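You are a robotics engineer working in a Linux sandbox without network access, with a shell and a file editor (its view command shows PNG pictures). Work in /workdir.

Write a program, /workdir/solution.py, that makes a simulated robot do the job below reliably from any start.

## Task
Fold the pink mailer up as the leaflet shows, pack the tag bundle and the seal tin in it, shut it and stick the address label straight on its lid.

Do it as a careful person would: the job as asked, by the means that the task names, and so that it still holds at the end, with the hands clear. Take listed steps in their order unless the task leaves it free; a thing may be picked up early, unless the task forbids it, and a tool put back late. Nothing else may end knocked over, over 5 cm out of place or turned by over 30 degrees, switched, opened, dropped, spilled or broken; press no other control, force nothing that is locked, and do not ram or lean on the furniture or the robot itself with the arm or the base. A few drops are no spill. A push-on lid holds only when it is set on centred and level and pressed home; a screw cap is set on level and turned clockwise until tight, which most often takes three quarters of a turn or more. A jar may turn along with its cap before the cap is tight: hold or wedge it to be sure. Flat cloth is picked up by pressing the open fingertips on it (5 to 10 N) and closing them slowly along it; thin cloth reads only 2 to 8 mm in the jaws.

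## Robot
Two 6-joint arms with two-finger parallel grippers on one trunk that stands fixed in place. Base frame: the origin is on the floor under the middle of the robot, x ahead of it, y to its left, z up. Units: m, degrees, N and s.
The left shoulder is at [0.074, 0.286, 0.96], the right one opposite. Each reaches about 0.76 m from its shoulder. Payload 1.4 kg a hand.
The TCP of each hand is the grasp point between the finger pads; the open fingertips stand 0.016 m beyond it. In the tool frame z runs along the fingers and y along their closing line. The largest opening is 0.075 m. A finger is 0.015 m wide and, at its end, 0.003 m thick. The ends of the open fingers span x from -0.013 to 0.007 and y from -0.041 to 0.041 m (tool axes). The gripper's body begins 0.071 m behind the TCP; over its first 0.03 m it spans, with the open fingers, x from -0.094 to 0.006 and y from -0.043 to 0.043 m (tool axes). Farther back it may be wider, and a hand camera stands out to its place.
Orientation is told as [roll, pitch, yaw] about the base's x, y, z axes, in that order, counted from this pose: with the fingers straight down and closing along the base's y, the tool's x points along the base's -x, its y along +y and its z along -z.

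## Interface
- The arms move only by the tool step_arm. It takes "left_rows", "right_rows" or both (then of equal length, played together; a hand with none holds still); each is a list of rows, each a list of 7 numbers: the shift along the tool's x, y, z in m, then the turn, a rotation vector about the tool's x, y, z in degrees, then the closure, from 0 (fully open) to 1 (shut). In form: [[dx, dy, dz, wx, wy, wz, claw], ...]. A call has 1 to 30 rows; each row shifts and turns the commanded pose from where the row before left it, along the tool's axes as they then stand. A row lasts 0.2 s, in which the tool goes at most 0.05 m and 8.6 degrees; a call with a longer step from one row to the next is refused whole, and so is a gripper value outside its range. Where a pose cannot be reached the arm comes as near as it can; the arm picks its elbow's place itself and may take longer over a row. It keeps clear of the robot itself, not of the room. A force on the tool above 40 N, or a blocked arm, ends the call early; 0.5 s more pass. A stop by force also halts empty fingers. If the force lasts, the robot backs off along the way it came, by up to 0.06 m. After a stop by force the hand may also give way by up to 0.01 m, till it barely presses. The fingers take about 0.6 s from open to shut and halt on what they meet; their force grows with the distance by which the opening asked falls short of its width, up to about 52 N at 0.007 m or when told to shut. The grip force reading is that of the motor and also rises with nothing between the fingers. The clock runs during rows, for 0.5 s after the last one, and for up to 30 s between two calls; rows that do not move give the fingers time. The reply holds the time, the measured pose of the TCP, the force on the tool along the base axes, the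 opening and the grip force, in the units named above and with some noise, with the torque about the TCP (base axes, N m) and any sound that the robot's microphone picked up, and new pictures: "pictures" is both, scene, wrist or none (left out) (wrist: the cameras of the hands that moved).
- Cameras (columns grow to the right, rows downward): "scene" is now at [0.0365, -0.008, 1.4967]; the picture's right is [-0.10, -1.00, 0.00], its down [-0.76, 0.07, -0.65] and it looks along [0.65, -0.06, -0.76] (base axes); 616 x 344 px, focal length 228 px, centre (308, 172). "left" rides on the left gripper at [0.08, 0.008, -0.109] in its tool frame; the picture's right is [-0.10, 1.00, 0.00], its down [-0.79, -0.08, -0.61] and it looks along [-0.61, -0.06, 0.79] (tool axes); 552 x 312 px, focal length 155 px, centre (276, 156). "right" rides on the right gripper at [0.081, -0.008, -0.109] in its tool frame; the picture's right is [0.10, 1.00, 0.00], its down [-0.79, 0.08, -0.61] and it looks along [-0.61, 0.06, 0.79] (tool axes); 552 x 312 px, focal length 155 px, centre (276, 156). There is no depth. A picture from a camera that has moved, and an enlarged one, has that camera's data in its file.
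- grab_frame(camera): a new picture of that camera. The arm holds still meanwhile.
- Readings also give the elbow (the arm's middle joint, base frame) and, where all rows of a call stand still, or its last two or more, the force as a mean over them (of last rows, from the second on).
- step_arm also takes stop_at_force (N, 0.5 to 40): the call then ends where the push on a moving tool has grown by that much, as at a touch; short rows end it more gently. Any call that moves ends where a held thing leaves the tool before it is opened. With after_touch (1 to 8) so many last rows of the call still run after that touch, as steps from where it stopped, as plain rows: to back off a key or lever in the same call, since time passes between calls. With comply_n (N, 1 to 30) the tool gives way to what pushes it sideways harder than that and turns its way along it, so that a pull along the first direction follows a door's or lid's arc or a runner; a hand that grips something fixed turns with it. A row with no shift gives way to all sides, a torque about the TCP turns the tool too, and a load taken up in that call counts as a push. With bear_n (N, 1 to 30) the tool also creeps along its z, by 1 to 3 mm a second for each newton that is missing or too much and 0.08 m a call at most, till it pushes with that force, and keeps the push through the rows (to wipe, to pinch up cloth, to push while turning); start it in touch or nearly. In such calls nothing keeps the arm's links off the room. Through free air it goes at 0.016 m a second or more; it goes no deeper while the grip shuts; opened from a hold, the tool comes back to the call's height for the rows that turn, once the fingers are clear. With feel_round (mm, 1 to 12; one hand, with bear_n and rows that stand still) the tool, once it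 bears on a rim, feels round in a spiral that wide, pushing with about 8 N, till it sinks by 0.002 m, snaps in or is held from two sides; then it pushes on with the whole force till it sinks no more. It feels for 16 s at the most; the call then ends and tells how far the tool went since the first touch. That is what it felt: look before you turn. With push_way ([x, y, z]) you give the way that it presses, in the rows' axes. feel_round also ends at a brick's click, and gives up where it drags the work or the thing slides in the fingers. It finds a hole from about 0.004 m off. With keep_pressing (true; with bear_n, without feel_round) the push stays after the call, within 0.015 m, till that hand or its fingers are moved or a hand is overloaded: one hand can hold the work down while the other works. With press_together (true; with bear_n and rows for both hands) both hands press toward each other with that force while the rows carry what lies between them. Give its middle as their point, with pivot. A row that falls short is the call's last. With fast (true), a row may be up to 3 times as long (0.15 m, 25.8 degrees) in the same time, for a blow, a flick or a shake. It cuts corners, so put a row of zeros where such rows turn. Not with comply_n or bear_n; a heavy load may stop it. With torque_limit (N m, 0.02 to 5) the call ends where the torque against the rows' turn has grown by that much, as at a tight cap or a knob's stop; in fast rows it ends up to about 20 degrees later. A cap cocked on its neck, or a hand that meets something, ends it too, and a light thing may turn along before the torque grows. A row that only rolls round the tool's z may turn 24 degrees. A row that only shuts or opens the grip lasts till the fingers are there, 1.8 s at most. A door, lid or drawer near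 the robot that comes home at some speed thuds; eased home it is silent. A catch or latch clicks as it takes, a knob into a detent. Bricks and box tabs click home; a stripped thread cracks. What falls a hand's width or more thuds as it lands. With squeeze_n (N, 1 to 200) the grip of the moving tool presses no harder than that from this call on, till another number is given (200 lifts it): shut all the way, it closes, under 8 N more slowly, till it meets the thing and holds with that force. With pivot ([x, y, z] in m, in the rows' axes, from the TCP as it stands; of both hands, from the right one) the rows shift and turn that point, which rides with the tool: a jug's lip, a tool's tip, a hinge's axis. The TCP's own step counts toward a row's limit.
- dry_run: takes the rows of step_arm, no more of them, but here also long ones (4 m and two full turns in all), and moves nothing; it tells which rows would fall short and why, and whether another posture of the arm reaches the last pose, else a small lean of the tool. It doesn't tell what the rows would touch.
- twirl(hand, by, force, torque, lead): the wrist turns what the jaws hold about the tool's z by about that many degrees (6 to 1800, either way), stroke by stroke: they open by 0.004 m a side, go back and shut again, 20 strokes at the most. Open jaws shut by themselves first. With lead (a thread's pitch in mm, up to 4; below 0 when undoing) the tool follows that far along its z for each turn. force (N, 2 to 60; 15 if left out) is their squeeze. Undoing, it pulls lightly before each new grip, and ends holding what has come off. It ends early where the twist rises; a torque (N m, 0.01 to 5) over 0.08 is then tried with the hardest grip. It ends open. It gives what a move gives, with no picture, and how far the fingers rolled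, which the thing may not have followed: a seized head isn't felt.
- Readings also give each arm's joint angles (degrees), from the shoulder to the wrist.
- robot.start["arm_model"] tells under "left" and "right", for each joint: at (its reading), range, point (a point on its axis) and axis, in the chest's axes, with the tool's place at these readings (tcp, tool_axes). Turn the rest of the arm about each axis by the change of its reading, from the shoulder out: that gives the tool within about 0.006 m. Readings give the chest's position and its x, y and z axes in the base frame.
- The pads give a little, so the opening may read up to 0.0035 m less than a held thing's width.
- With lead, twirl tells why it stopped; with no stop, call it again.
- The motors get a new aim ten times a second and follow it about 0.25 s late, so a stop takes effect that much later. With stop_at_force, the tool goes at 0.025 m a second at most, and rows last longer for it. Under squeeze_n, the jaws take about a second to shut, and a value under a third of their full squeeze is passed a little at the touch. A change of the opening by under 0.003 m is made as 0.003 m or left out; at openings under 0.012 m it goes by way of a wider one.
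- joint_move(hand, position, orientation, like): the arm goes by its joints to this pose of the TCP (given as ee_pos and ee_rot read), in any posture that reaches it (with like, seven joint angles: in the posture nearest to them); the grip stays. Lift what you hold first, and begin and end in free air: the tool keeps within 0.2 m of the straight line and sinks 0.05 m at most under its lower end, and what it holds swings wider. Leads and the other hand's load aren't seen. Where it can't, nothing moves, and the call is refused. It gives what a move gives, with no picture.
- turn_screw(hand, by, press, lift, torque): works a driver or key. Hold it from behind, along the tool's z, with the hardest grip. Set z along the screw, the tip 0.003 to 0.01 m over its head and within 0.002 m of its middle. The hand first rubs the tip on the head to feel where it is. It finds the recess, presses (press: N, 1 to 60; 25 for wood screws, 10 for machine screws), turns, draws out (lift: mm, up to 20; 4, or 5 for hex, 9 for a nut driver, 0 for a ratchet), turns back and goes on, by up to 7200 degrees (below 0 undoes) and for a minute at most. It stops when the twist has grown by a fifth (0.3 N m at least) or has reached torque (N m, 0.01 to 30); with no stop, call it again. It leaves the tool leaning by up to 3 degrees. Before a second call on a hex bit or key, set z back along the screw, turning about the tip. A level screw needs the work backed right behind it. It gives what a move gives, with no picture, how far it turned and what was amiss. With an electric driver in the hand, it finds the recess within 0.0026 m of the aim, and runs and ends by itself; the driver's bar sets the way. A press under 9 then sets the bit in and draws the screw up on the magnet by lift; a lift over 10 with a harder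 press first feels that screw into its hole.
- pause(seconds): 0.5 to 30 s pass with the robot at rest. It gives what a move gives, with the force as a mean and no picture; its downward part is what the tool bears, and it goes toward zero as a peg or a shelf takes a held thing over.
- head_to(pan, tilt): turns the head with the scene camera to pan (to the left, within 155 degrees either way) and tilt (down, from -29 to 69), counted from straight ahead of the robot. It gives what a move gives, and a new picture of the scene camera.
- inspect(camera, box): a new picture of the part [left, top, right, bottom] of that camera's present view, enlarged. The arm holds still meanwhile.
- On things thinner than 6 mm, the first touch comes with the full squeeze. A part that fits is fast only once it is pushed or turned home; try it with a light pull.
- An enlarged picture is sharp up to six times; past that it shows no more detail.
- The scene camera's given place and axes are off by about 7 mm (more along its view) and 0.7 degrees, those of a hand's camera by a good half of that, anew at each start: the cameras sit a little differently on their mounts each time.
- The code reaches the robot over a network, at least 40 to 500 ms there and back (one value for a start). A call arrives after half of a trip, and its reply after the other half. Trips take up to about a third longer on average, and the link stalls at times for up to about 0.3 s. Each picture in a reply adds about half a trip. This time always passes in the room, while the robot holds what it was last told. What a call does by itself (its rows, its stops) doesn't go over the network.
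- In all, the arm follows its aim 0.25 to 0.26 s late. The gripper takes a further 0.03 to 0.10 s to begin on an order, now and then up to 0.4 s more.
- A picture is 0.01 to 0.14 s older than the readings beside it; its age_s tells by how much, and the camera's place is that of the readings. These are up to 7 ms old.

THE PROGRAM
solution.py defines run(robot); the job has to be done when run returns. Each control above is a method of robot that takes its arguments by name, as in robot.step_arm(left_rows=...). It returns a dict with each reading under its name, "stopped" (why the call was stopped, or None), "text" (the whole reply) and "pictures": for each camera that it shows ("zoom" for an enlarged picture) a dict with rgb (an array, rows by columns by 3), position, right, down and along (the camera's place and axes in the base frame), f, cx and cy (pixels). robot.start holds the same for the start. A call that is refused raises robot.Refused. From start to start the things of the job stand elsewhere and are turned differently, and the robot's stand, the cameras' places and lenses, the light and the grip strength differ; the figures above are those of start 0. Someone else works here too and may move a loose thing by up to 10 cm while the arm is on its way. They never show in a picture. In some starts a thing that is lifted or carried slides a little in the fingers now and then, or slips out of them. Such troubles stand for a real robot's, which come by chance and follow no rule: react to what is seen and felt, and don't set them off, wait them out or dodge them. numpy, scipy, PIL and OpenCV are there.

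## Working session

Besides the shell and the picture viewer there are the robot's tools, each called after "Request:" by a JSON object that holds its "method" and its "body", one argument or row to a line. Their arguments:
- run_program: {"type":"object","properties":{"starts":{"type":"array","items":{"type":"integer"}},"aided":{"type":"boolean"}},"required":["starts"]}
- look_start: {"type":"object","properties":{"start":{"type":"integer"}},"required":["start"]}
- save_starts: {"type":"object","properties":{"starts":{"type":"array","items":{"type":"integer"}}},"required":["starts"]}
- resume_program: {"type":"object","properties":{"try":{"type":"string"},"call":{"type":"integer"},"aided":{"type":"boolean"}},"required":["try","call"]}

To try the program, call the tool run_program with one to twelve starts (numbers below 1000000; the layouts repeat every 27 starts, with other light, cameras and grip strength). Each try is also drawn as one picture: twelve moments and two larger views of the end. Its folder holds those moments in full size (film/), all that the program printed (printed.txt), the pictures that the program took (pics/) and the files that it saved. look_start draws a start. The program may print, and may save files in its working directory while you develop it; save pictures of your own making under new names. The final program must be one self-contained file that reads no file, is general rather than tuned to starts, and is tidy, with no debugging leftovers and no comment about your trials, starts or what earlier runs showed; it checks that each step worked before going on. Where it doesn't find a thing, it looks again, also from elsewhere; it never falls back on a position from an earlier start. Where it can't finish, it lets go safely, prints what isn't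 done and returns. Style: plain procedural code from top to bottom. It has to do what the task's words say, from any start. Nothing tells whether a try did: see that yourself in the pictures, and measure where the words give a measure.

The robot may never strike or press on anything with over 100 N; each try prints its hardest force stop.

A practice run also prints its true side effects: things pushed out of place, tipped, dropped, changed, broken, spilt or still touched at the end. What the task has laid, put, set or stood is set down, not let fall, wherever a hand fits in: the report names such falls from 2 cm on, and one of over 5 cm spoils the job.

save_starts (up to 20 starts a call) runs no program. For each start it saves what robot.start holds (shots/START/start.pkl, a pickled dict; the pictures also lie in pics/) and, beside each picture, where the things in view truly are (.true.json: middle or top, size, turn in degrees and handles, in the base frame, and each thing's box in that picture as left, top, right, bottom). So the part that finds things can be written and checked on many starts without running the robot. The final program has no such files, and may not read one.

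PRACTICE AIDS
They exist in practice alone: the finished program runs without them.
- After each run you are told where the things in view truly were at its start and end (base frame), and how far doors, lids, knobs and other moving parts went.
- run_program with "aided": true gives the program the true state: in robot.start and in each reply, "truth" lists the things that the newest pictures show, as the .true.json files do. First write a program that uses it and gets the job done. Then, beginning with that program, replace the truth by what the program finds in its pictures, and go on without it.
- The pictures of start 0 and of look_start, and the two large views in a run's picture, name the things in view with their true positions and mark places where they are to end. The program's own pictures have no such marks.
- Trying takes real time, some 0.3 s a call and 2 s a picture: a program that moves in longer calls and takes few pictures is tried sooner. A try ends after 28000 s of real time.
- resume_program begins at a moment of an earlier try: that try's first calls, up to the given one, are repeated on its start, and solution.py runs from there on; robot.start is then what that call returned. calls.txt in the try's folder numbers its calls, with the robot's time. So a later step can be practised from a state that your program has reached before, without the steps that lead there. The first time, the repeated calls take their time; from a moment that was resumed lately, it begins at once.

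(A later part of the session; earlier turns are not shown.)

```bash
cd /workdir; cat src/h_acts.py src/j_pack.py
```

```text
#= Looking, and trying until it is done
def look(*moved,others=(),tilt=0.01):
    """Fit the mailer to a new picture. The creases named may have any angle."""
    guess=S['box']; others=[*others,*S.pop('maybe',())]; cam=snapshot(*middle_of(guess,S['head'])); box,quality=estimate([guess,*others],cam,moved,tilt)
    log_if(quality['share']<0.65,'poor look %.2f'%quality['share'],true_text(box))
    if quality['share']<0.65 and all(map(is_parked,HANDS)):
        lost=quality['share']<(0.5 if S['locked'] else 0.62); near=find_mailer(guess,snapshot(),90 if S['seen'] else 180) if lost else box
        others+=[level(box)]+([] if S['locked'] else [tipped(level(guess),angle,back=angle) for angle in (15,30,45,60)]); cam=snapshot(*middle_of(near,S['head']))
        box,quality=max([(box,quality),estimate([near,*others],cam,[*moved,*('back','lid','front')*lost],3)],key=lambda option:likeness(option[0],cam))
    S['box']=box if tilt>1 or tilt_of(box)>8 else level(box); S['seen']=quality['share']>0.5
    log_look(cam,[guess,*others],moved,tilt,quality)
def check_mailer():
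    """Look past the arms, whether the mailer still lies where it did."""
    before=S['box']; look()
    if S['seen'] and not lies_near(before,0.015,7): raise RuntimeError('the mailer has moved')
    S['box']=before
def put_back(hand):
    """Set what the hand carries down where it was taken."""
    stance=S[hand]['load']; S[hand]['load']=None; tip,R=S[hand]['goal']
    go(hand,(np.maximum(tip,(stance[0]+0.08)*Z-[1,1,0]),R,1)); travel(hand,lifted_by(stance,0.08,1),0.05); go(hand,lifted_by(stance,0.001,1),step=0.01,hold=1); go(hand,stance,hold=3)
def succeeds(what,action,*arguments):
    try: action(*arguments); return True
    except Exception as snag: print('While trying to %s: %s.'%(what,snag)); log('SNAG',what,':',snag); log_trace(snag); return False
def open_up(hand):
    arm=S[hand]; go(hand,(None,None,None))
    if arm['load']: put_back(hand)
    if arm['grip'] or opening(hand)>0.003: go(hand,(None,None,0.3 if arm['grip'] else closure(opening(hand)+0.018)),hold=3,squeeze_n=200)
def withdraw(hand,outward):
    """Draw the hand back and up, with this share of a step out to its own side, and park it."""
    tip,R=S[hand]['goal']; ends=[tip+0.06*unit(lift*Z+(outward+more)*SIDE[hand]*Y-R[:,2]) for more in (0,0.3) for lift in (0,0.7,2)]
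    poses=[tip_pose(hand,np.clip(joints(hand,end,R),LOW+3,HIGH-3)) for end in ends]; S[hand]['grip']=None
    go(hand,(*cheapest([(trouble(hand,*pose,1,around(hand),0.04)+k/5,pose) for k,pose in enumerate(poses)])[1],None),squeeze_n=200); park(hand)
def let_go():
    """Take both hands off whatever they touch, and park them."""
    for outward in (0,0.7,2,4):
        for hand in sorted(HANDS,key=lambda hand:S[hand]['grip'] is not None):
            if not is_parked(hand): succeeds('let go',open_up,hand); succeeds('draw back',withdraw,hand,outward)
def attempt(what,action,*arguments,moved=()):
    """Act, step back and look."""
    log('==',what)
    if not (succeeds(what,action,*arguments) and succeeds('step back',park)): let_go()
    look(*moved)
def insist(what,done,action,*arguments,moved=(),tries=4):
    for _ in range(tries):
        if done(): return
        attempt(what,action,*arguments,moved=moved)
    if not done(): raise RuntimeError('could not '+what)
def bent(name,least): return lambda:S['seen'] and S['box'][name]>least
def set_flap(name,least,wish,action,moved):
    """Fold a flap in to the least angle, and try twice more for the wished one."""
    insist('fold the '+name,bent(name,least),at_home,action,name,moved=moved)
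    for _ in range(2):
        if S['box'][name]<wish: attempt('fold the %s farther'%name,at_home,action,name,moved=moved)
#= Holding the mailer
def fingertips(claw):
    half=CORNERS/[1,2,1]; apart=Y*(0.0015+0.0375*(1-claw))
    return np.r_[half+apart,half-apart]
def best_stance(hand,tips,axes,claw,things,extra=0):
    fine=reachable(hand,tips,axes)>2; tips,axes,extra=tips[fine],axes[fine],np.broadcast_to(extra,fine.shape)[fine]
    if not fine.any(): return np.inf,None
    cost=trouble(hand,tips,axes,claw,thinned(things),0.022)+shortfall(reachable(hand,tips-0.04*axes[:,:,2],axes),6)+extra+1+axes[:,2,2]; k=cost.argmin()
    return cost[k],(tips[k],axes[k],claw)
def plan_press(hand,points,things,tilts=(0,18,32,45)):
    """The shut fingertips set on one of these points."""
    axes=leanings(tilts,8); lowest=(CORNERS@axes[:,2].T).min(0)[:,None]*Z
    return cheapest([best_stance(hand,point-lowest,axes,1,things,rank/5) for rank,point in enumerate(points)])
def plan_hold(hand,spots,things):
    """The fingertips set on the flat card; wide apart if there is room, so that it cannot turn."""
    box=S['box']; axes=np.array([turn(Z,a)@turn(Y,lean)@DOWN for a in range(0,360,15) for lean in range(-45,46,15)])
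    lowest=(fingertips(0.1)@axes[:,2].T).min(0)[:,None]*Z; span=np.abs(axes[:,:,1]@box['R'])*35; points=[spot(box,'base',x,y,0.75) for x,y in spots]
    cost,shut=plan_press(hand,points,things)
    return cheapest([(cost+18,shut)]+[best_stance(hand,point-lowest,axes,0.1,things,abs(x)/40+shortfall(inside_edge(point)-span[:,1]/1000,0.03)+99*((abs(y)+span[:,1]>44)|(abs(x)+span[:,0]>195))) for point,(x,y) in zip(points,spots)])
def hover(hand,stance,height=0.008):
    above=(stance[0]+height*Z,*stance[1:3]); travel(hand,drawn_back(above,0.035)); go(hand,above); settle(hand,2)
def touch_down(hand,stance,force,step=0.008):
    """Lower the hand until it bears on something; how far above the stance that is."""
    go(hand,[(*stance[:3],-part*force*Z) for part in (0,0.25,0.5,0.75,1)],step=step,hold=1); rise=-lag(hand)[2]
    for _ in range(3):
        if lag(hand)[2]<0.004: break
        go(hand,(*lifted_by(stance,rise),-force*Z),step=0.004,hold=1); rise-=lag(hand)[2]
    log('touch',hand,round(rise*1000))
    return rise
def hold(hand,stance,force=11,height=0.008):
    hover(hand,stance,height); go(hand,[(*stance,-Z*part) for part in (0,1,1.5,*np.linspace(2.2,force,7))],step=0.004)
    log_lag(hand,'hold')
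def plan_prop(hand,xs,angle,things):
    """Open jaws with one fingertip on the base and the other against the back wall, best nearer the far ear."""
    box=dict(S['box'],back=angle); normal=frames(box)['back'][0][:,2]; line=STANCES[:,:,1]@box['R']; line*=np.sign(line[:,2:]); options=[]
    fine=(line[:,2]>0.34)&(line[:,2]<0.6)&(line[:,1]>0.6); axes,line=STANCES[fine],line[fine]@box['R'].T; backward=box['R'][:,1]
    for rank,x in enumerate(xs):
        tips=spot(box,'base',x,0,0.75)-(fingertips(0)@axes[:,2].T).min(0)[:,None]*Z
        tips+=((spot(box,'back',0,56,0.75)-tips)@normal-(normal@axes@fingertips(0).T).min(1))[:,None]*backward/(backward@normal)
        beyond=np.abs((tips+0.039*line-box['p'])@box['R'][:,0])>0.072
        room=np.minimum(gap(hand,tips,axes,0,card(box,branch('lid'))),gap(hand,tips-line*0.0375*0.45,axes,0.45,card(S['box'],branch('back')))+0.004)
        options.append(best_stance(hand,tips,axes,0,things,rank/5+99*beyond+shortfall(room,0.012)+3*ramp(SIDE[hand]*line@box['R'][:,0],0.35,-0.2)))
    return cheapest(options)
def narrowed(stance,claw):
    """A stance of open jaws, closed so that the lower finger stays where it is."""
    tip,R=stance[:2]
    return tip-R[:,1]*np.sign(R[2,1])*0.0375*claw,R,claw
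def gripping(box,grip,claw=1):
    """The stance of a grip, which is a panel's name and the jaws' place and axes on that panel."""
    R,p=frames(box)[grip[0]]
    return p+R@grip[1],R@grip[2],claw
def grip_at(box,name,stance):
    R,p=frames(box)[name]
    return name,(stance[0]-p)@R,R.T@stance[1]
def wall_grip(x,lean,roll): return 'front',np.array([x/1000,-0.088,0]),turn(X,90)@turn(Y,lean)@turn(Z,roll)@DOWN
def entry_of(box,grip,**angles):
    """Open jaws before and astride a panel, set as if its crease had this angle."""
    stance=gripping(box,grip)[0],gripping(dict(box,**angles),grip)[1],0.45
    return [drawn_back(stance,0.05),stance]
def wall_entry(grip): return entry_of(S['box'],grip,front=max(S['box']['front'],70))
def plan_grip(hand,xs,states,things,leans=(15,25,35,45)):
    """A grip on the front wall that can follow the mailer through these states."""
    near=np.r_[raised(card(S['box'],all_but('front'))),S['room']]; things=thinned(things); options=[]
    for rank,x in enumerate(xs):
        for lean,roll in [(lean,roll) for lean in leans for roll in (0,180)]:
            grip=wall_grip(x,-SIDE[hand]*lean,roll); cost=3*worst(hand,wall_entry(grip),near,0.018)+worst(hand,[gripping(state,grip) for state in states],things,0.022)
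            options.append((cost+rank/5+abs(lean)/60,grip))
    return cheapest(options)
def plan_side_grip(hand,states,things):
    """A grip on this hand's locked side wall that can follow the mailer through these states."""
    near=np.r_[raised(card(S['box'],all_but(*side_parts(hand)))),S['room']]; things=thinned(things); options=[]
    for y,lean,roll in [(y,lean,roll) for y in (0,-15) for lean in (10,20,30,40) for roll in (90,-90)]:
        grip='base',np.array([-83.4*SIDE[hand],y,32])/1000,turn(X,lean)@turn(Z,roll)@DOWN
        options.append((3*worst(hand,wall_entry(grip),near,0.018)+worst(hand,[gripping(state,grip) for state in states],things,0.022)+lean/60-y/30,grip))
    return cheapest(options)
def check_grip(hand):
    if opening(hand)<0.0004: raise RuntimeError('the %s jaws are empty'%hand)
def take(hand,grip,entry):
    travel(hand,entry[0]); go(hand,entry[1]); settle(hand)
    S[hand]['grip']=grip; go(hand,(None,None,1),hold=2); log('grip',hand,grip[0],grip[1],'opening',opening(hand))
    check_grip(hand)
def grip_wall(hand,grip): take(hand,grip,wall_entry(grip))
def carry(hand,states,force=0,hold=1):
    """Take the gripped mailer through these states, and then bear down with force."""
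    way=[gripping(state,S[hand]['grip']) for state in states]; forces=np.unique(np.linspace(min(force,-S[hand]['push'][2]),force,4))
    go(hand,[(*stance,-forces[0]*Z) for stance in way]+[(*way[-1],-more*Z) for more in forces[1:]],step=0.012,swing=4,hold=hold); S['box']=dict(states[-1]); check_grip(hand)
def release(hand):
    go(hand,(None,None,1)); go(hand,(None,None,0.3),hold=2); S[hand]['grip']=None; back_off(hand,0.055)
#= Bending a crease with a fingertip
def springs_back_to(angle): return max(0,0.6*(angle-12))
def crease_moment(name,rest,angle):
    """About the moment in N m that bends a crease from rest to this angle."""
    return np.ptp(PANELS[name]['outline']@PANELS[name]['axis'])*np.clip((angle-rest)/(12+max(rest,0)/1.5),0,1)
def standoff(point,axes,normal,balls):
    """How far from a panel the fingertip is when it touches, and how much sooner the wedge does."""
    faces=WEDGE[:,:3]@np.swapaxes(axes,-1,-2); rate=(faces@normal+1e-9)[...,None]; crossing=(WEDGE[:,3:]-faces@(balls[:,:3]-point).T)/rate
    leave=np.where(rate>0,crossing,np.inf).min(-2); hit=leave>np.where(rate<0,crossing,-np.inf).max(-2); own=(normal@axes@CORNERS.T).max(-1)
    return own+CARD/2,np.maximum(0,np.where(hit,leave,0).max(-1)-own)
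def off_panel(tip,normal): return np.maximum(tip-0.012*normal,[-1,-1,DESK+0.008])
def smoothest(hand,stations):
    """One stance from each station, so that the sum of costs and joint travel is least."""
    angles=[joints(hand,tips,axes)*[1,1,1,1,1,0.7] for tips,axes,*_ in stations]; total=stations[0][2]; links_back=[]
    for before,after,station in zip(angles,angles[1:],stations[1:]):
        step=total+cdist(after,before,'sqeuclidean')/30**2; links_back.append(step.argmin(1)); total=step.min(1)+station[2]
    picks=[total.argmin()]
    for link in links_back[::-1]: picks.insert(0,link[picks[0]])
    return total.min(),picks
def plan_push(hand,crease,spots,states,moments,leave_at,side=1,things=NOTHING):
    """A fingertip's way that pushes one of the spots, which may wander in y, through these states."""
    still=[n for n in NAMES if np.allclose(card(states[0],[n]),card(states[-1],[n]))]; moving=[card(state,all_but(*still)) for state in states]
    things=thinned(np.r_[raised(card(states[0],still)),S['room'],things]); options=[]
    for rank,(name,x,ys) in enumerate(spots):
        stations=[]
        for k,(state,own) in enumerate(zip(states,moving)):
            y=ys(state) if callable(ys) else ys; lever=np.linalg.norm(np.cross([x/1000,y/1000,0]-PANELS[crease]['hinge'],PANELS[crease]['axis']))
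            point,normal=spot(state,name,x,y),side*frames(state)[name][0][:,2]; axes=STANCES[reachable(hand,point,STANCES)>1]
            if not len(axes): break
            near,sooner=standoff(point,axes,normal,own); tips=point-normal*(near+sooner)[:,None]
            cost=trouble(hand,tips,axes,1,things)+shortfall(gap(hand,tips,axes,1,own,False),0.02)+(sooner/0.007)**2+shortfall(tips[:,2]-DESK,0.006)+1-axes[:,:,2]@unit([0.3,-0.4*SIDE[hand],-1])
            if k in (0,leave_at): off=off_panel(tips,normal); cost+=trouble(hand,off-0.045*axes[:,:,2],axes,1,np.r_[things,own],0.012)+shortfall(headroom(hand,off,axes,1),0.015)
            stations.append((tips,axes,cost,normal,lever))
        else:
            cost,picks=smoothest(hand,stations); options.append((cost/len(states)+rank/8,[(s[0][i],s[1][i],*s[3:]) for s,i in zip(stations,picks)]))
    cost,line=cheapest(options)
    if line is None: raise RuntimeError('the %s hand cannot reach the %s'%(hand,spots[0][0]))
    way=[(tip,R,1,normal*moment/lever) for (tip,R,normal,lever),moment in zip(line,moments)]
    def away(tip,R,normal,_): return [drawn_back((off_panel(tip,normal),R,1),far) for far in (0,0.045)]
    easing=[(*way[k][:3],way[k][3]*max(0,k-leave_at-1)/(len(way)-leave_at)/2) for k in range(len(way)-2,leave_at-1,-1)]
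    return cost,dict(enter=away(*line[0])[::-1],way=way,leave=easing+away(*line[leave_at]),swept=raised(np.concatenate(moving)))
def bending(box,name,angle):
    """The mailer while one crease is pushed to an angle; the lid gives way when it passes the push on."""
    give=np.interp(angle,[60,100,150],[15,4,-8]) if 'wing' in name else 6*(name=='back')
    return dict(box,lid=box['lid']+give*ramp(angle-box[name],0,20),**{name:angle}) if give else dict(box,**{name:angle})
def plan_fold(hand,box,name,spots,top,things=NOTHING):
    angles=np.linspace(box[name],top,max(3,int((top-box[name])/18)+2)); leave_at=max(0,np.sum(angles<springs_back_to(top)-5)-1)
    return plan_push(hand,name,spots,[bending(box,name,a) for a in angles],[crease_moment(name,box[name],a) for a in angles],leave_at,1,things)
def plan_pair(hand,box,name,spots,top,holder):
    """Plan a fold together with the other hand's hold or grip; either may have first choice of the room."""
    def folding(held): return plan_fold(hand,box,name,spots,top,sweep(OTHER[hand],[gripping(box,held) if isinstance(held[0],str) else held]))
    def holding(plan,arm): return holder(np.r_[sweep(hand,plan['way']+plan['leave']) if arm else NOTHING,plan['swept'],S['room']])
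    alone=plan_fold(hand,box,name,spots,top)[1]; cost,held=holding(alone,True); more,plan=folding(held); options=[(cost+more,(held,plan))]; log('pair %.1f+%.1f'%(cost,more))
    if cost+more>6: more,plan=folding(holding(alone,False)[1]); cost,held=holding(plan,True); options.append((cost+more,(held,plan))); log('or %.1f+%.1f'%(cost,more))
    return affordable(cheapest(options),'fold the '+name,65)
def enter(hand,plan):
    travel(hand,plan['enter'][0]); go(hand,plan['enter'][1],step=0.012); settle(hand)
def lean_in(hand,most=4):
    """Push harder, by at most so many newtons, while the fingertip stays behind its aim."""
    push=S[hand]['push']
    if not push.any(): return
    give=np.radians(np.sum((unit(push)@jacobian(hand,S[hand]['q']))**2/STIFFNESS)); more=0
    for _ in range(3):
        behind=lag(hand)@unit(push)
        if behind<0.002 or more>=most: break
        more=min(most,more+behind/give); go(hand,(None,None,None,push+more*unit(push)),hold=1)
def bend(hand,plan,most=4):
    go(hand,plan['way'],step=0.012,hold=1); lean_in(hand,most); wait(5); log_lag(hand,'bend'); log_peek(); go(hand,plan['leave'],step=0.015)
def follow(hand,way,most,sliding=False):
    """Go through the stances two at a time, pushing toward where the fingertip should be."""
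    more=np.zeros(3)
    for k in range(0,len(way),2):
        go(hand,[(*stance[:3],stance[3]+more) for stance in way[k:k+2]],step=0.01); J=jacobian(hand,S[hand]['q']); behind=lag(hand)*[1,1,not sliding]
        more=more+0.7*np.linalg.solve(np.radians(J/STIFFNESS@J.T)+0.002*np.eye(3),behind); more*=min(1,most/np.linalg.norm(more))
#= Packing
# Each of the goods: width, length, the height of what is seen of it, and its x in the mailer.
GOODS={'tag bundle':(0.042,0.076,0.009,-35),'seal tin':(0.05,0.05,0.017,26)}
# How far in front of the label the goods are laid out on the board.
ROW={'tag bundle':0.09,'seal tin':0.167}
def is_inside(point): return (np.abs((point-S['box']['p'])@S['box']['R'])[:2]<[0.075,0.05]).all()
def ground(point):
    """The height of the board, the mailer's base or the desk at a place."""
    return BOARD_TOP if on_board(point) else DESK+CARD*is_inside(point)
def on_ground(point): return np.r_[point[:2],ground(point)]
def sight(name,cam,centre,half):
    """Find one of the goods in a picture, from which the label and the empty mailer are blacked out."""
    rgb=np.array(cam['rgb']); corners=placed(S['label'],block((-33,33),(-45,45),[0])); looks='packed '+name if is_inside(centre) and 'tag' in name else name
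    if ((corners-cam['p'])@cam['R'][:,2]).min()>0.03: cv2.fillConvexPoly(rgb,cv2.convexHull(project(cam,corners).astype('i4')),0)
    if not is_inside(centre): rgb[silhouette(frames(S['box']),cam)>0]=0
    for reach in (half,0.02):
        thing=locate(looks,dict(cam,rgb=rgb),on_ground(centre)+GOODS[name][2]*Z,reach); centre=thing['p']
    log_sight(name,cam,thing)
    return dict(thing,p=on_ground(centre))
def note_label(cam,half):
    label=locate('label',cam,S['label']['p'],half); log_sight('address label',cam,label)
    if label['score']>1: place_feeder(label)
    return label['score']>1
def note_goods(name,cam):
    """Look for a thing where it was last seen, then in its place on the board, then around both."""
    places=[S['goods'][name]['p']] if name in S['goods'] else []
    for half,centre in [(half,centre) for half in (0.03,0.13) for centre in places+[placed(S['label'],-ROW[name]*Y)]]:
        thing=sight(name,cam,centre,half)
        if thing['score']>0.65: S['goods'][name]=thing; return True
    return False
def overlook(wanted):
    """Look down on the board from the right hand, until the wanted thing has been seen."""
    note_label(snapshot(S['label']['p'],0.16),0.11); board=placed(S['label'],np.array([0,-0.06,-0.05]))
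    for stance in viewpoints('right',board,3,14):
        travel('right',stance,0.04); cam=seen_by('right'); seen={'label':note_label(cam,0.03)}
        for name in GOODS:
            if name in S['packed']: continue
            seen[name]=note_goods(name,cam)
        if seen['label'] and seen[wanted]: return True
def seek(name):
    """Look for a thing on the board, then around it, then on the way to the mailer."""
    if overlook(name): return
    park(); board=placed(S['label'],-0.1*Y)*[1,1,0]+DESK*Z
    for centre in (board,(board+S['box']['p'])/2,S['box']['p']):
        thing=sight(name,snapshot(centre,0.22),centre,0.18)
        if thing['score']>0.65: S['goods'][name]=thing; return
    raise RuntimeError('cannot find the '+name)
def goods_balls(name,thing):
    outline=np.pad(LOOKS[name][1][0][2],((0,0),(0,1)))
    return thinned(thick(placed(thing,np.linspace(outline,np.roll(outline,1,0),7).reshape(-1,3))+0.012*Z,0.003))
def besides(name): return np.concatenate([goods_balls(*good) for good in S['goods'].items() if good[0]!=name]+[raised(card(S['box'])),S['room']])
def tried_before(tips,axes):
    """A cost for stances like those that did not work."""
    return sum(8*(np.linalg.norm(tips-tip,axis=1)<0.03)*(axes[:,:,2]@R[:,2]>0.94) for tip,R,*_ in S['tried'])
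def graspings(hand,name,thing,claw,shift):
    """Stances that take a thing by its width, this far along its length, and what they cost."""
    oblong=LOOKS[name][0]>1; yaws=[a+b for a in (0,180) for b in range(-16,17,8)] if oblong else range(0,360,15)
    choices=np.array([(yaw,slope,lean) for yaw in yaws for slope in (-10,-5,0,5,10) for lean in np.arange(-52.5,53,7.5)])
    axes=thing['R']@Rotation.from_euler('ZXY',choices,degrees=True).as_matrix()@DOWN; along=thing['R'][:,0]*np.sign(np.cos(np.radians(choices[:,:1])))
    tips=thing['p']+shift*along+(0.003 if oblong else 0.011)*axes[:,:,2]*[1,1,0]+(0.0015-(fingertips(claw)@axes[:,2].T).min(0))[:,None]*Z
    cost=(choices[:,1]/(6 if oblong else 4))**2+(choices[:,2]/60)**2+oblong*(wrapped(choices[:,0],180)/15)**2+shortfall(-axes[:,2]@unit([-0.5,0,0.87]),0.7)/3
    fine=reachable(hand,tips,axes)>1; tips,axes,cost=tips[fine],axes[fine],(cost+tried_before(tips,axes))[fine]; things=thinned(besides(name)); things=things[np.linalg.norm(things[:,:3]-thing['p'],axis=1)<0.35]
    if fine.any(): cost+=np.max([trouble(hand,tips+up*Z,axes,claw,things,0.013) for up in (0,0.03,0.08)],0)+0.5*shortfall(gap(hand,tips,axes,claw,S['feeder']),0.025)
    return tips,axes,cost
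def berth(name):
    """How the thing is to lie in the mailer: at its usual x, or else where there is room."""
    width,_,_,usual=GOODS[name]; taken=np.concatenate([NOTHING]+[goods_balls(other,S['goods'][other]) for other in S['packed']])
    places=[spot(S['box'],'base',x,0,0.75) for x in [side*(usual+more) for more in range(0,23,3) for side in (1,-1)]]
    return dict(p=max(places,key=lambda place:min(cdist([place[:2]],taken[:,:2]).min(initial=1),width/2+0.009)),R=S['box']['R']@turn(Z,90))
def holds(name):
    """The hands, each with the places along a thing's length at which it may take it."""
    return [(hand,shift) for hand in HANDS for shift in ((-0.016,0,0.016) if LOOKS[name][0]>1 else (0,))]
def awkwardness(name,thing): return min(graspings(hand,name,thing,closure(GOODS[name][0]+0.016),shift)[2].min(initial=99) for hand,shift in holds(name))
def plan_transfer(name,goals):
    """The hand and the stances that take a thing to one of these goals, nearly level."""
    width,length,*_=GOODS[name]; claw=closure(width+0.016); options=[]
    for hand,shift in holds(name):
        picks=graspings(hand,name,S['goods'][name],claw,shift)
        for goal in goals if len(picks[2]) else ():
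            ends=graspings(hand,name,goal,closure(width+0.007),shift); slant=cdist(picks[1][:,2],ends[1][:,2]); cost=2*picks[2][:,None]+ends[2]+(slant*length/0.01)**2+abs(shift)*60
            if not cost.size: continue
            i,j=np.unravel_index(cost.argmin(),cost.shape); placing=ends[0][j]+slant[i,j]*(length/2+abs(shift))*Z,ends[1][j],1
            options.append((cost[i,j],(transfer,hand,(picks[0][i],picks[1][i],claw),placing,goal)))
    return cheapest(options)
def open_places(name):
    """A few roomy places on the desk, near the right arm, where a thing can be gripped afresh."""
    points=grid((0.45,-0.2),0.21,0.03,DESK).reshape(-1,3); things=besides(name); room=np.minimum(cdist(points[:,:2],things[:,:2]).min(1),space(planar(points))+0.05)
    cost=shortfall(room,0.14)+shortfall(inside_edge(points),0.13)+10*np.abs(np.abs(planar(points-shoulder('right')))-0.47); chosen=[]
    for point in points[np.argsort(cost)[:30]]:
        if all(np.linalg.norm(point-other)>0.08 for other in chosen): chosen.append(point)
    return [dict(p=point,R=turn(Z,np.degrees(np.angle(planar(point-shoulder('right'))))+yaw)) for point in chosen[:3] for yaw in (0,-50,50)[:3 if LOOKS[name][0]>1 else 1]]
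def plan_shove(name):
    """The hand and stances that push a thing by its side, or drag it by its top, to where it is easier to take."""
    thing=S['goods'][name]; things=thinned(besides(name)); low=things[things[:,2]<BOARD_TOP+0.03,:2]; own=goods_balls(name,thing); oblong=LOOKS[name][0]>1; options=[]
    for ahead in [thing['R']@turn(Z,angle)[:,0] for angle in range(0,360,45)]:
        half=((own[:,:3]-thing['p'])@ahead).max(); square=np.abs(ahead@thing['R']).max()>0.9
        for length in (0.03,0.06,0.13):
            goal=dict(thing,p=on_ground(thing['p']+length*ahead)); swept=np.concatenate([own[:,:2]+far*ahead[:2] for far in (length/2,length)])
            if cdist(swept,low).min()<min(0.015,cdist(own[:,:2],low).min()-0.003) or inside_edge(goal['p'])<0.07: continue
            behind=[on_ground(thing['p']+(max(far,0)-half-0.012)*ahead)+(min(far,0)+0.012)*ahead+0.005*Z for far in np.linspace(-0.018,length-0.004,7)]
            ways=[(behind,own,0)] if square or not oblong else []
            ways+=[([on_ground(thing['p']+far*ahead)+lead*ahead+0.017*Z for far in np.linspace(0,length,7)],NOTHING,4) for lead in (0,0.35*half*square) if oblong]
            cost,stances=cheapest([plan_slide(hand,*way,things) for hand in HANDS for way in ways])
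            if cost<20: options.append((cost+2*awkwardness(name,goal)+30*length+4,(shove,*stances,goal)))
    return cheapest(options)
def plan_slide(hand,path,beside,force,things):
    """The shut fingertips' way along a path, coming down beside some things and bearing down with force."""
    tips=np.array(path)[:,None]-(CORNERS@STANCES[:,2].T).min(0)[:,None]*Z; fine=(reachable(hand,tips,STANCES)>2).all(0)&(STANCES[:,2,2]<-0.1*force); tips,axes=tips[:,fine],STANCES[fine]
    if not fine.any(): return np.inf,None
    cost=np.max([trouble(hand,row,axes,1,things,0.016) for row in (tips[0]+0.04*Z,*tips[::3])],0)+3*shortfall(gap(hand,tips[0],axes,1,beside+[0,0,0.005,0]),0.009)+1+axes[:,2,2]
    cost+=tried_before(tips[0],axes)/2; k=cost.argmin()
    return cost[k],(hand,[(tip,axes[k],1,-force*Z) for tip in tips[:,k]])
def plan_step(name):
    """The next thing to do: pack the thing, set it down where it can be gripped afresh, or push it."""
    cost,plan=plan_transfer(name,[berth(name)]); log('direct %.1f'%cost)
    if cost>22: more,relay=plan_transfer(name,open_places(name)); cost,plan=cheapest([(cost,plan),(more+6,relay)]); log('relay %.1f'%more)
    if cost>30:
        more,push=plan_shove(name); log('shove %.1f now %.1f'%(more,2*awkwardness(name,S['goods'][name])))
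        if more<2*awkwardness(name,S['goods'][name]): return push
    return affordable((cost,plan),'pack the '+name,90)
def hover_over(hand,name,stance):
    """Bring the hand over a thing; how far to the side that shows from there, or None if it was moved."""
    def arrive(): park(OTHER[hand]); travel(hand,lifted_by(stance,0.055)); settle(hand,2)
    arrive(); cam=seen_by(hand); before=S['goods'][name]; thing=sight(name,cam,before['p'],0.12)
    # The label may hide the thing from here, and a flat view tells its distance poorly.
    off=(thing['p']-before['p'])*(thing['score']>0.75); ray=unit(before['p']-cam['p']); sideways=(off-ray*(off@ray))*[1,1,0]
    if np.linalg.norm(off)<0.03 and np.linalg.norm(sideways)<0.018: return sideways
    S['goods'][name]=thing; seek(name)
    if np.linalg.norm(S['goods'][name]['p']-before['p'])<0.012: arrive(); return 0*off
def shove(name,hand,way,goal):
    off=hover_over(hand,name,way[0]); push=way[0][3]; ahead=unit((way[-1][0]-way[0][0])*[1,1,0]); before=S['goods'][name]['p']
    if off is None: return
    start=(way[0][0]+off,*way[0][1:3]); go(hand,lifted_by(start,0.02)); settle(hand); S['tried'].append(start)
    off=off+Z*(touch_down(hand,start,-push[2]) if push.any() else touch_down(hand,lifted_by(start,-0.005),2)); log_peek()
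    way=[(tip+off,R,1,push-0.4*push[2]*ahead) for tip,R,*_ in way]
    follow(hand,way+way[-1:]*3,3,push.any()); log_lag(hand,'shove'); log_peek(); tip,R,*_=way[-1]
    go(hand,[(tip-0.008*ahead*(not push.any())+height*Z,R,1) for height in (0.004,0.06)]); S['goods'][name]=goal; seek(name)
    if np.linalg.norm(S['goods'][name]['p']-before)>0.02: S['tried'].pop()
def check_load(hand,name):
    log('load',name,opening(hand))
    if opening(hand)<0.004: S[hand]['load']=None
    if not -0.012<opening(hand)-GOODS[name][0]<0.008: raise RuntimeError('the %s is not in the jaws'%name)
def transfer(name,hand,picking,placing,goal):
    tip,R,claw=picking; off=hover_over(hand,name,picking); ajar=closure(GOODS[name][0]+0.007)
    if off is None: return
    picking=(tip+off,R,claw); go(hand,lifted_by(picking,0.025)); settle(hand); S['tried'].append(picking); rise=touch_down(hand,picking,3); log_lag(hand,'pick')
    if rise>0.008: raise RuntimeError('a finger came down on something')
    S[hand]['load']=picking=lifted_by(picking,min(rise,0)); go(hand,(None,None,1,-2*Z),hold=8,squeeze_n=25); check_load(hand,name); S['tried'].pop(); log_peek()
    go(hand,[(*picking[:2],1),lifted_by(picking,0.08,1)],step=0.015); check_load(hand,name); check_mailer()
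    travel(hand,lifted_by(placing,0.09),0.05); go(hand,lifted_by(placing,0.07)); settle(hand,2); check_load(hand,name)
    if touch_down(hand,placing,2,0.01)>0.019: raise RuntimeError('the %s met something'%name)
    log_peek(); go(hand,(None,None,ajar),hold=3); S[hand]['load']=None; S['goods'][name]=goal
    go(hand,lifted_by(placing,0.08,ajar),step=0.015,squeeze_n=200)
    return is_inside(goal['p'])
def pack(name):
    for other in list(S['packed']): is_packed(other)
    seek(name)
    for _ in range(8):
        action,*plan=plan_step(name)
        if action(name,*plan): return
    raise RuntimeError('the %s could not be lined up'%name)
def is_packed(name):
    box=S['box']; thing=sight(name,snapshot(box['p'],0.12),box['p'],0.06)
    if thing['score']>0.55 and is_inside(thing['p']): S['goods'][name]=thing; S['packed'].add(name)
    return name in S['packed']
def pack_up():
    for name in GOODS: step(name[:3],insist,'pack the '+name,lambda:is_packed(name),at_home,pack,name)
```

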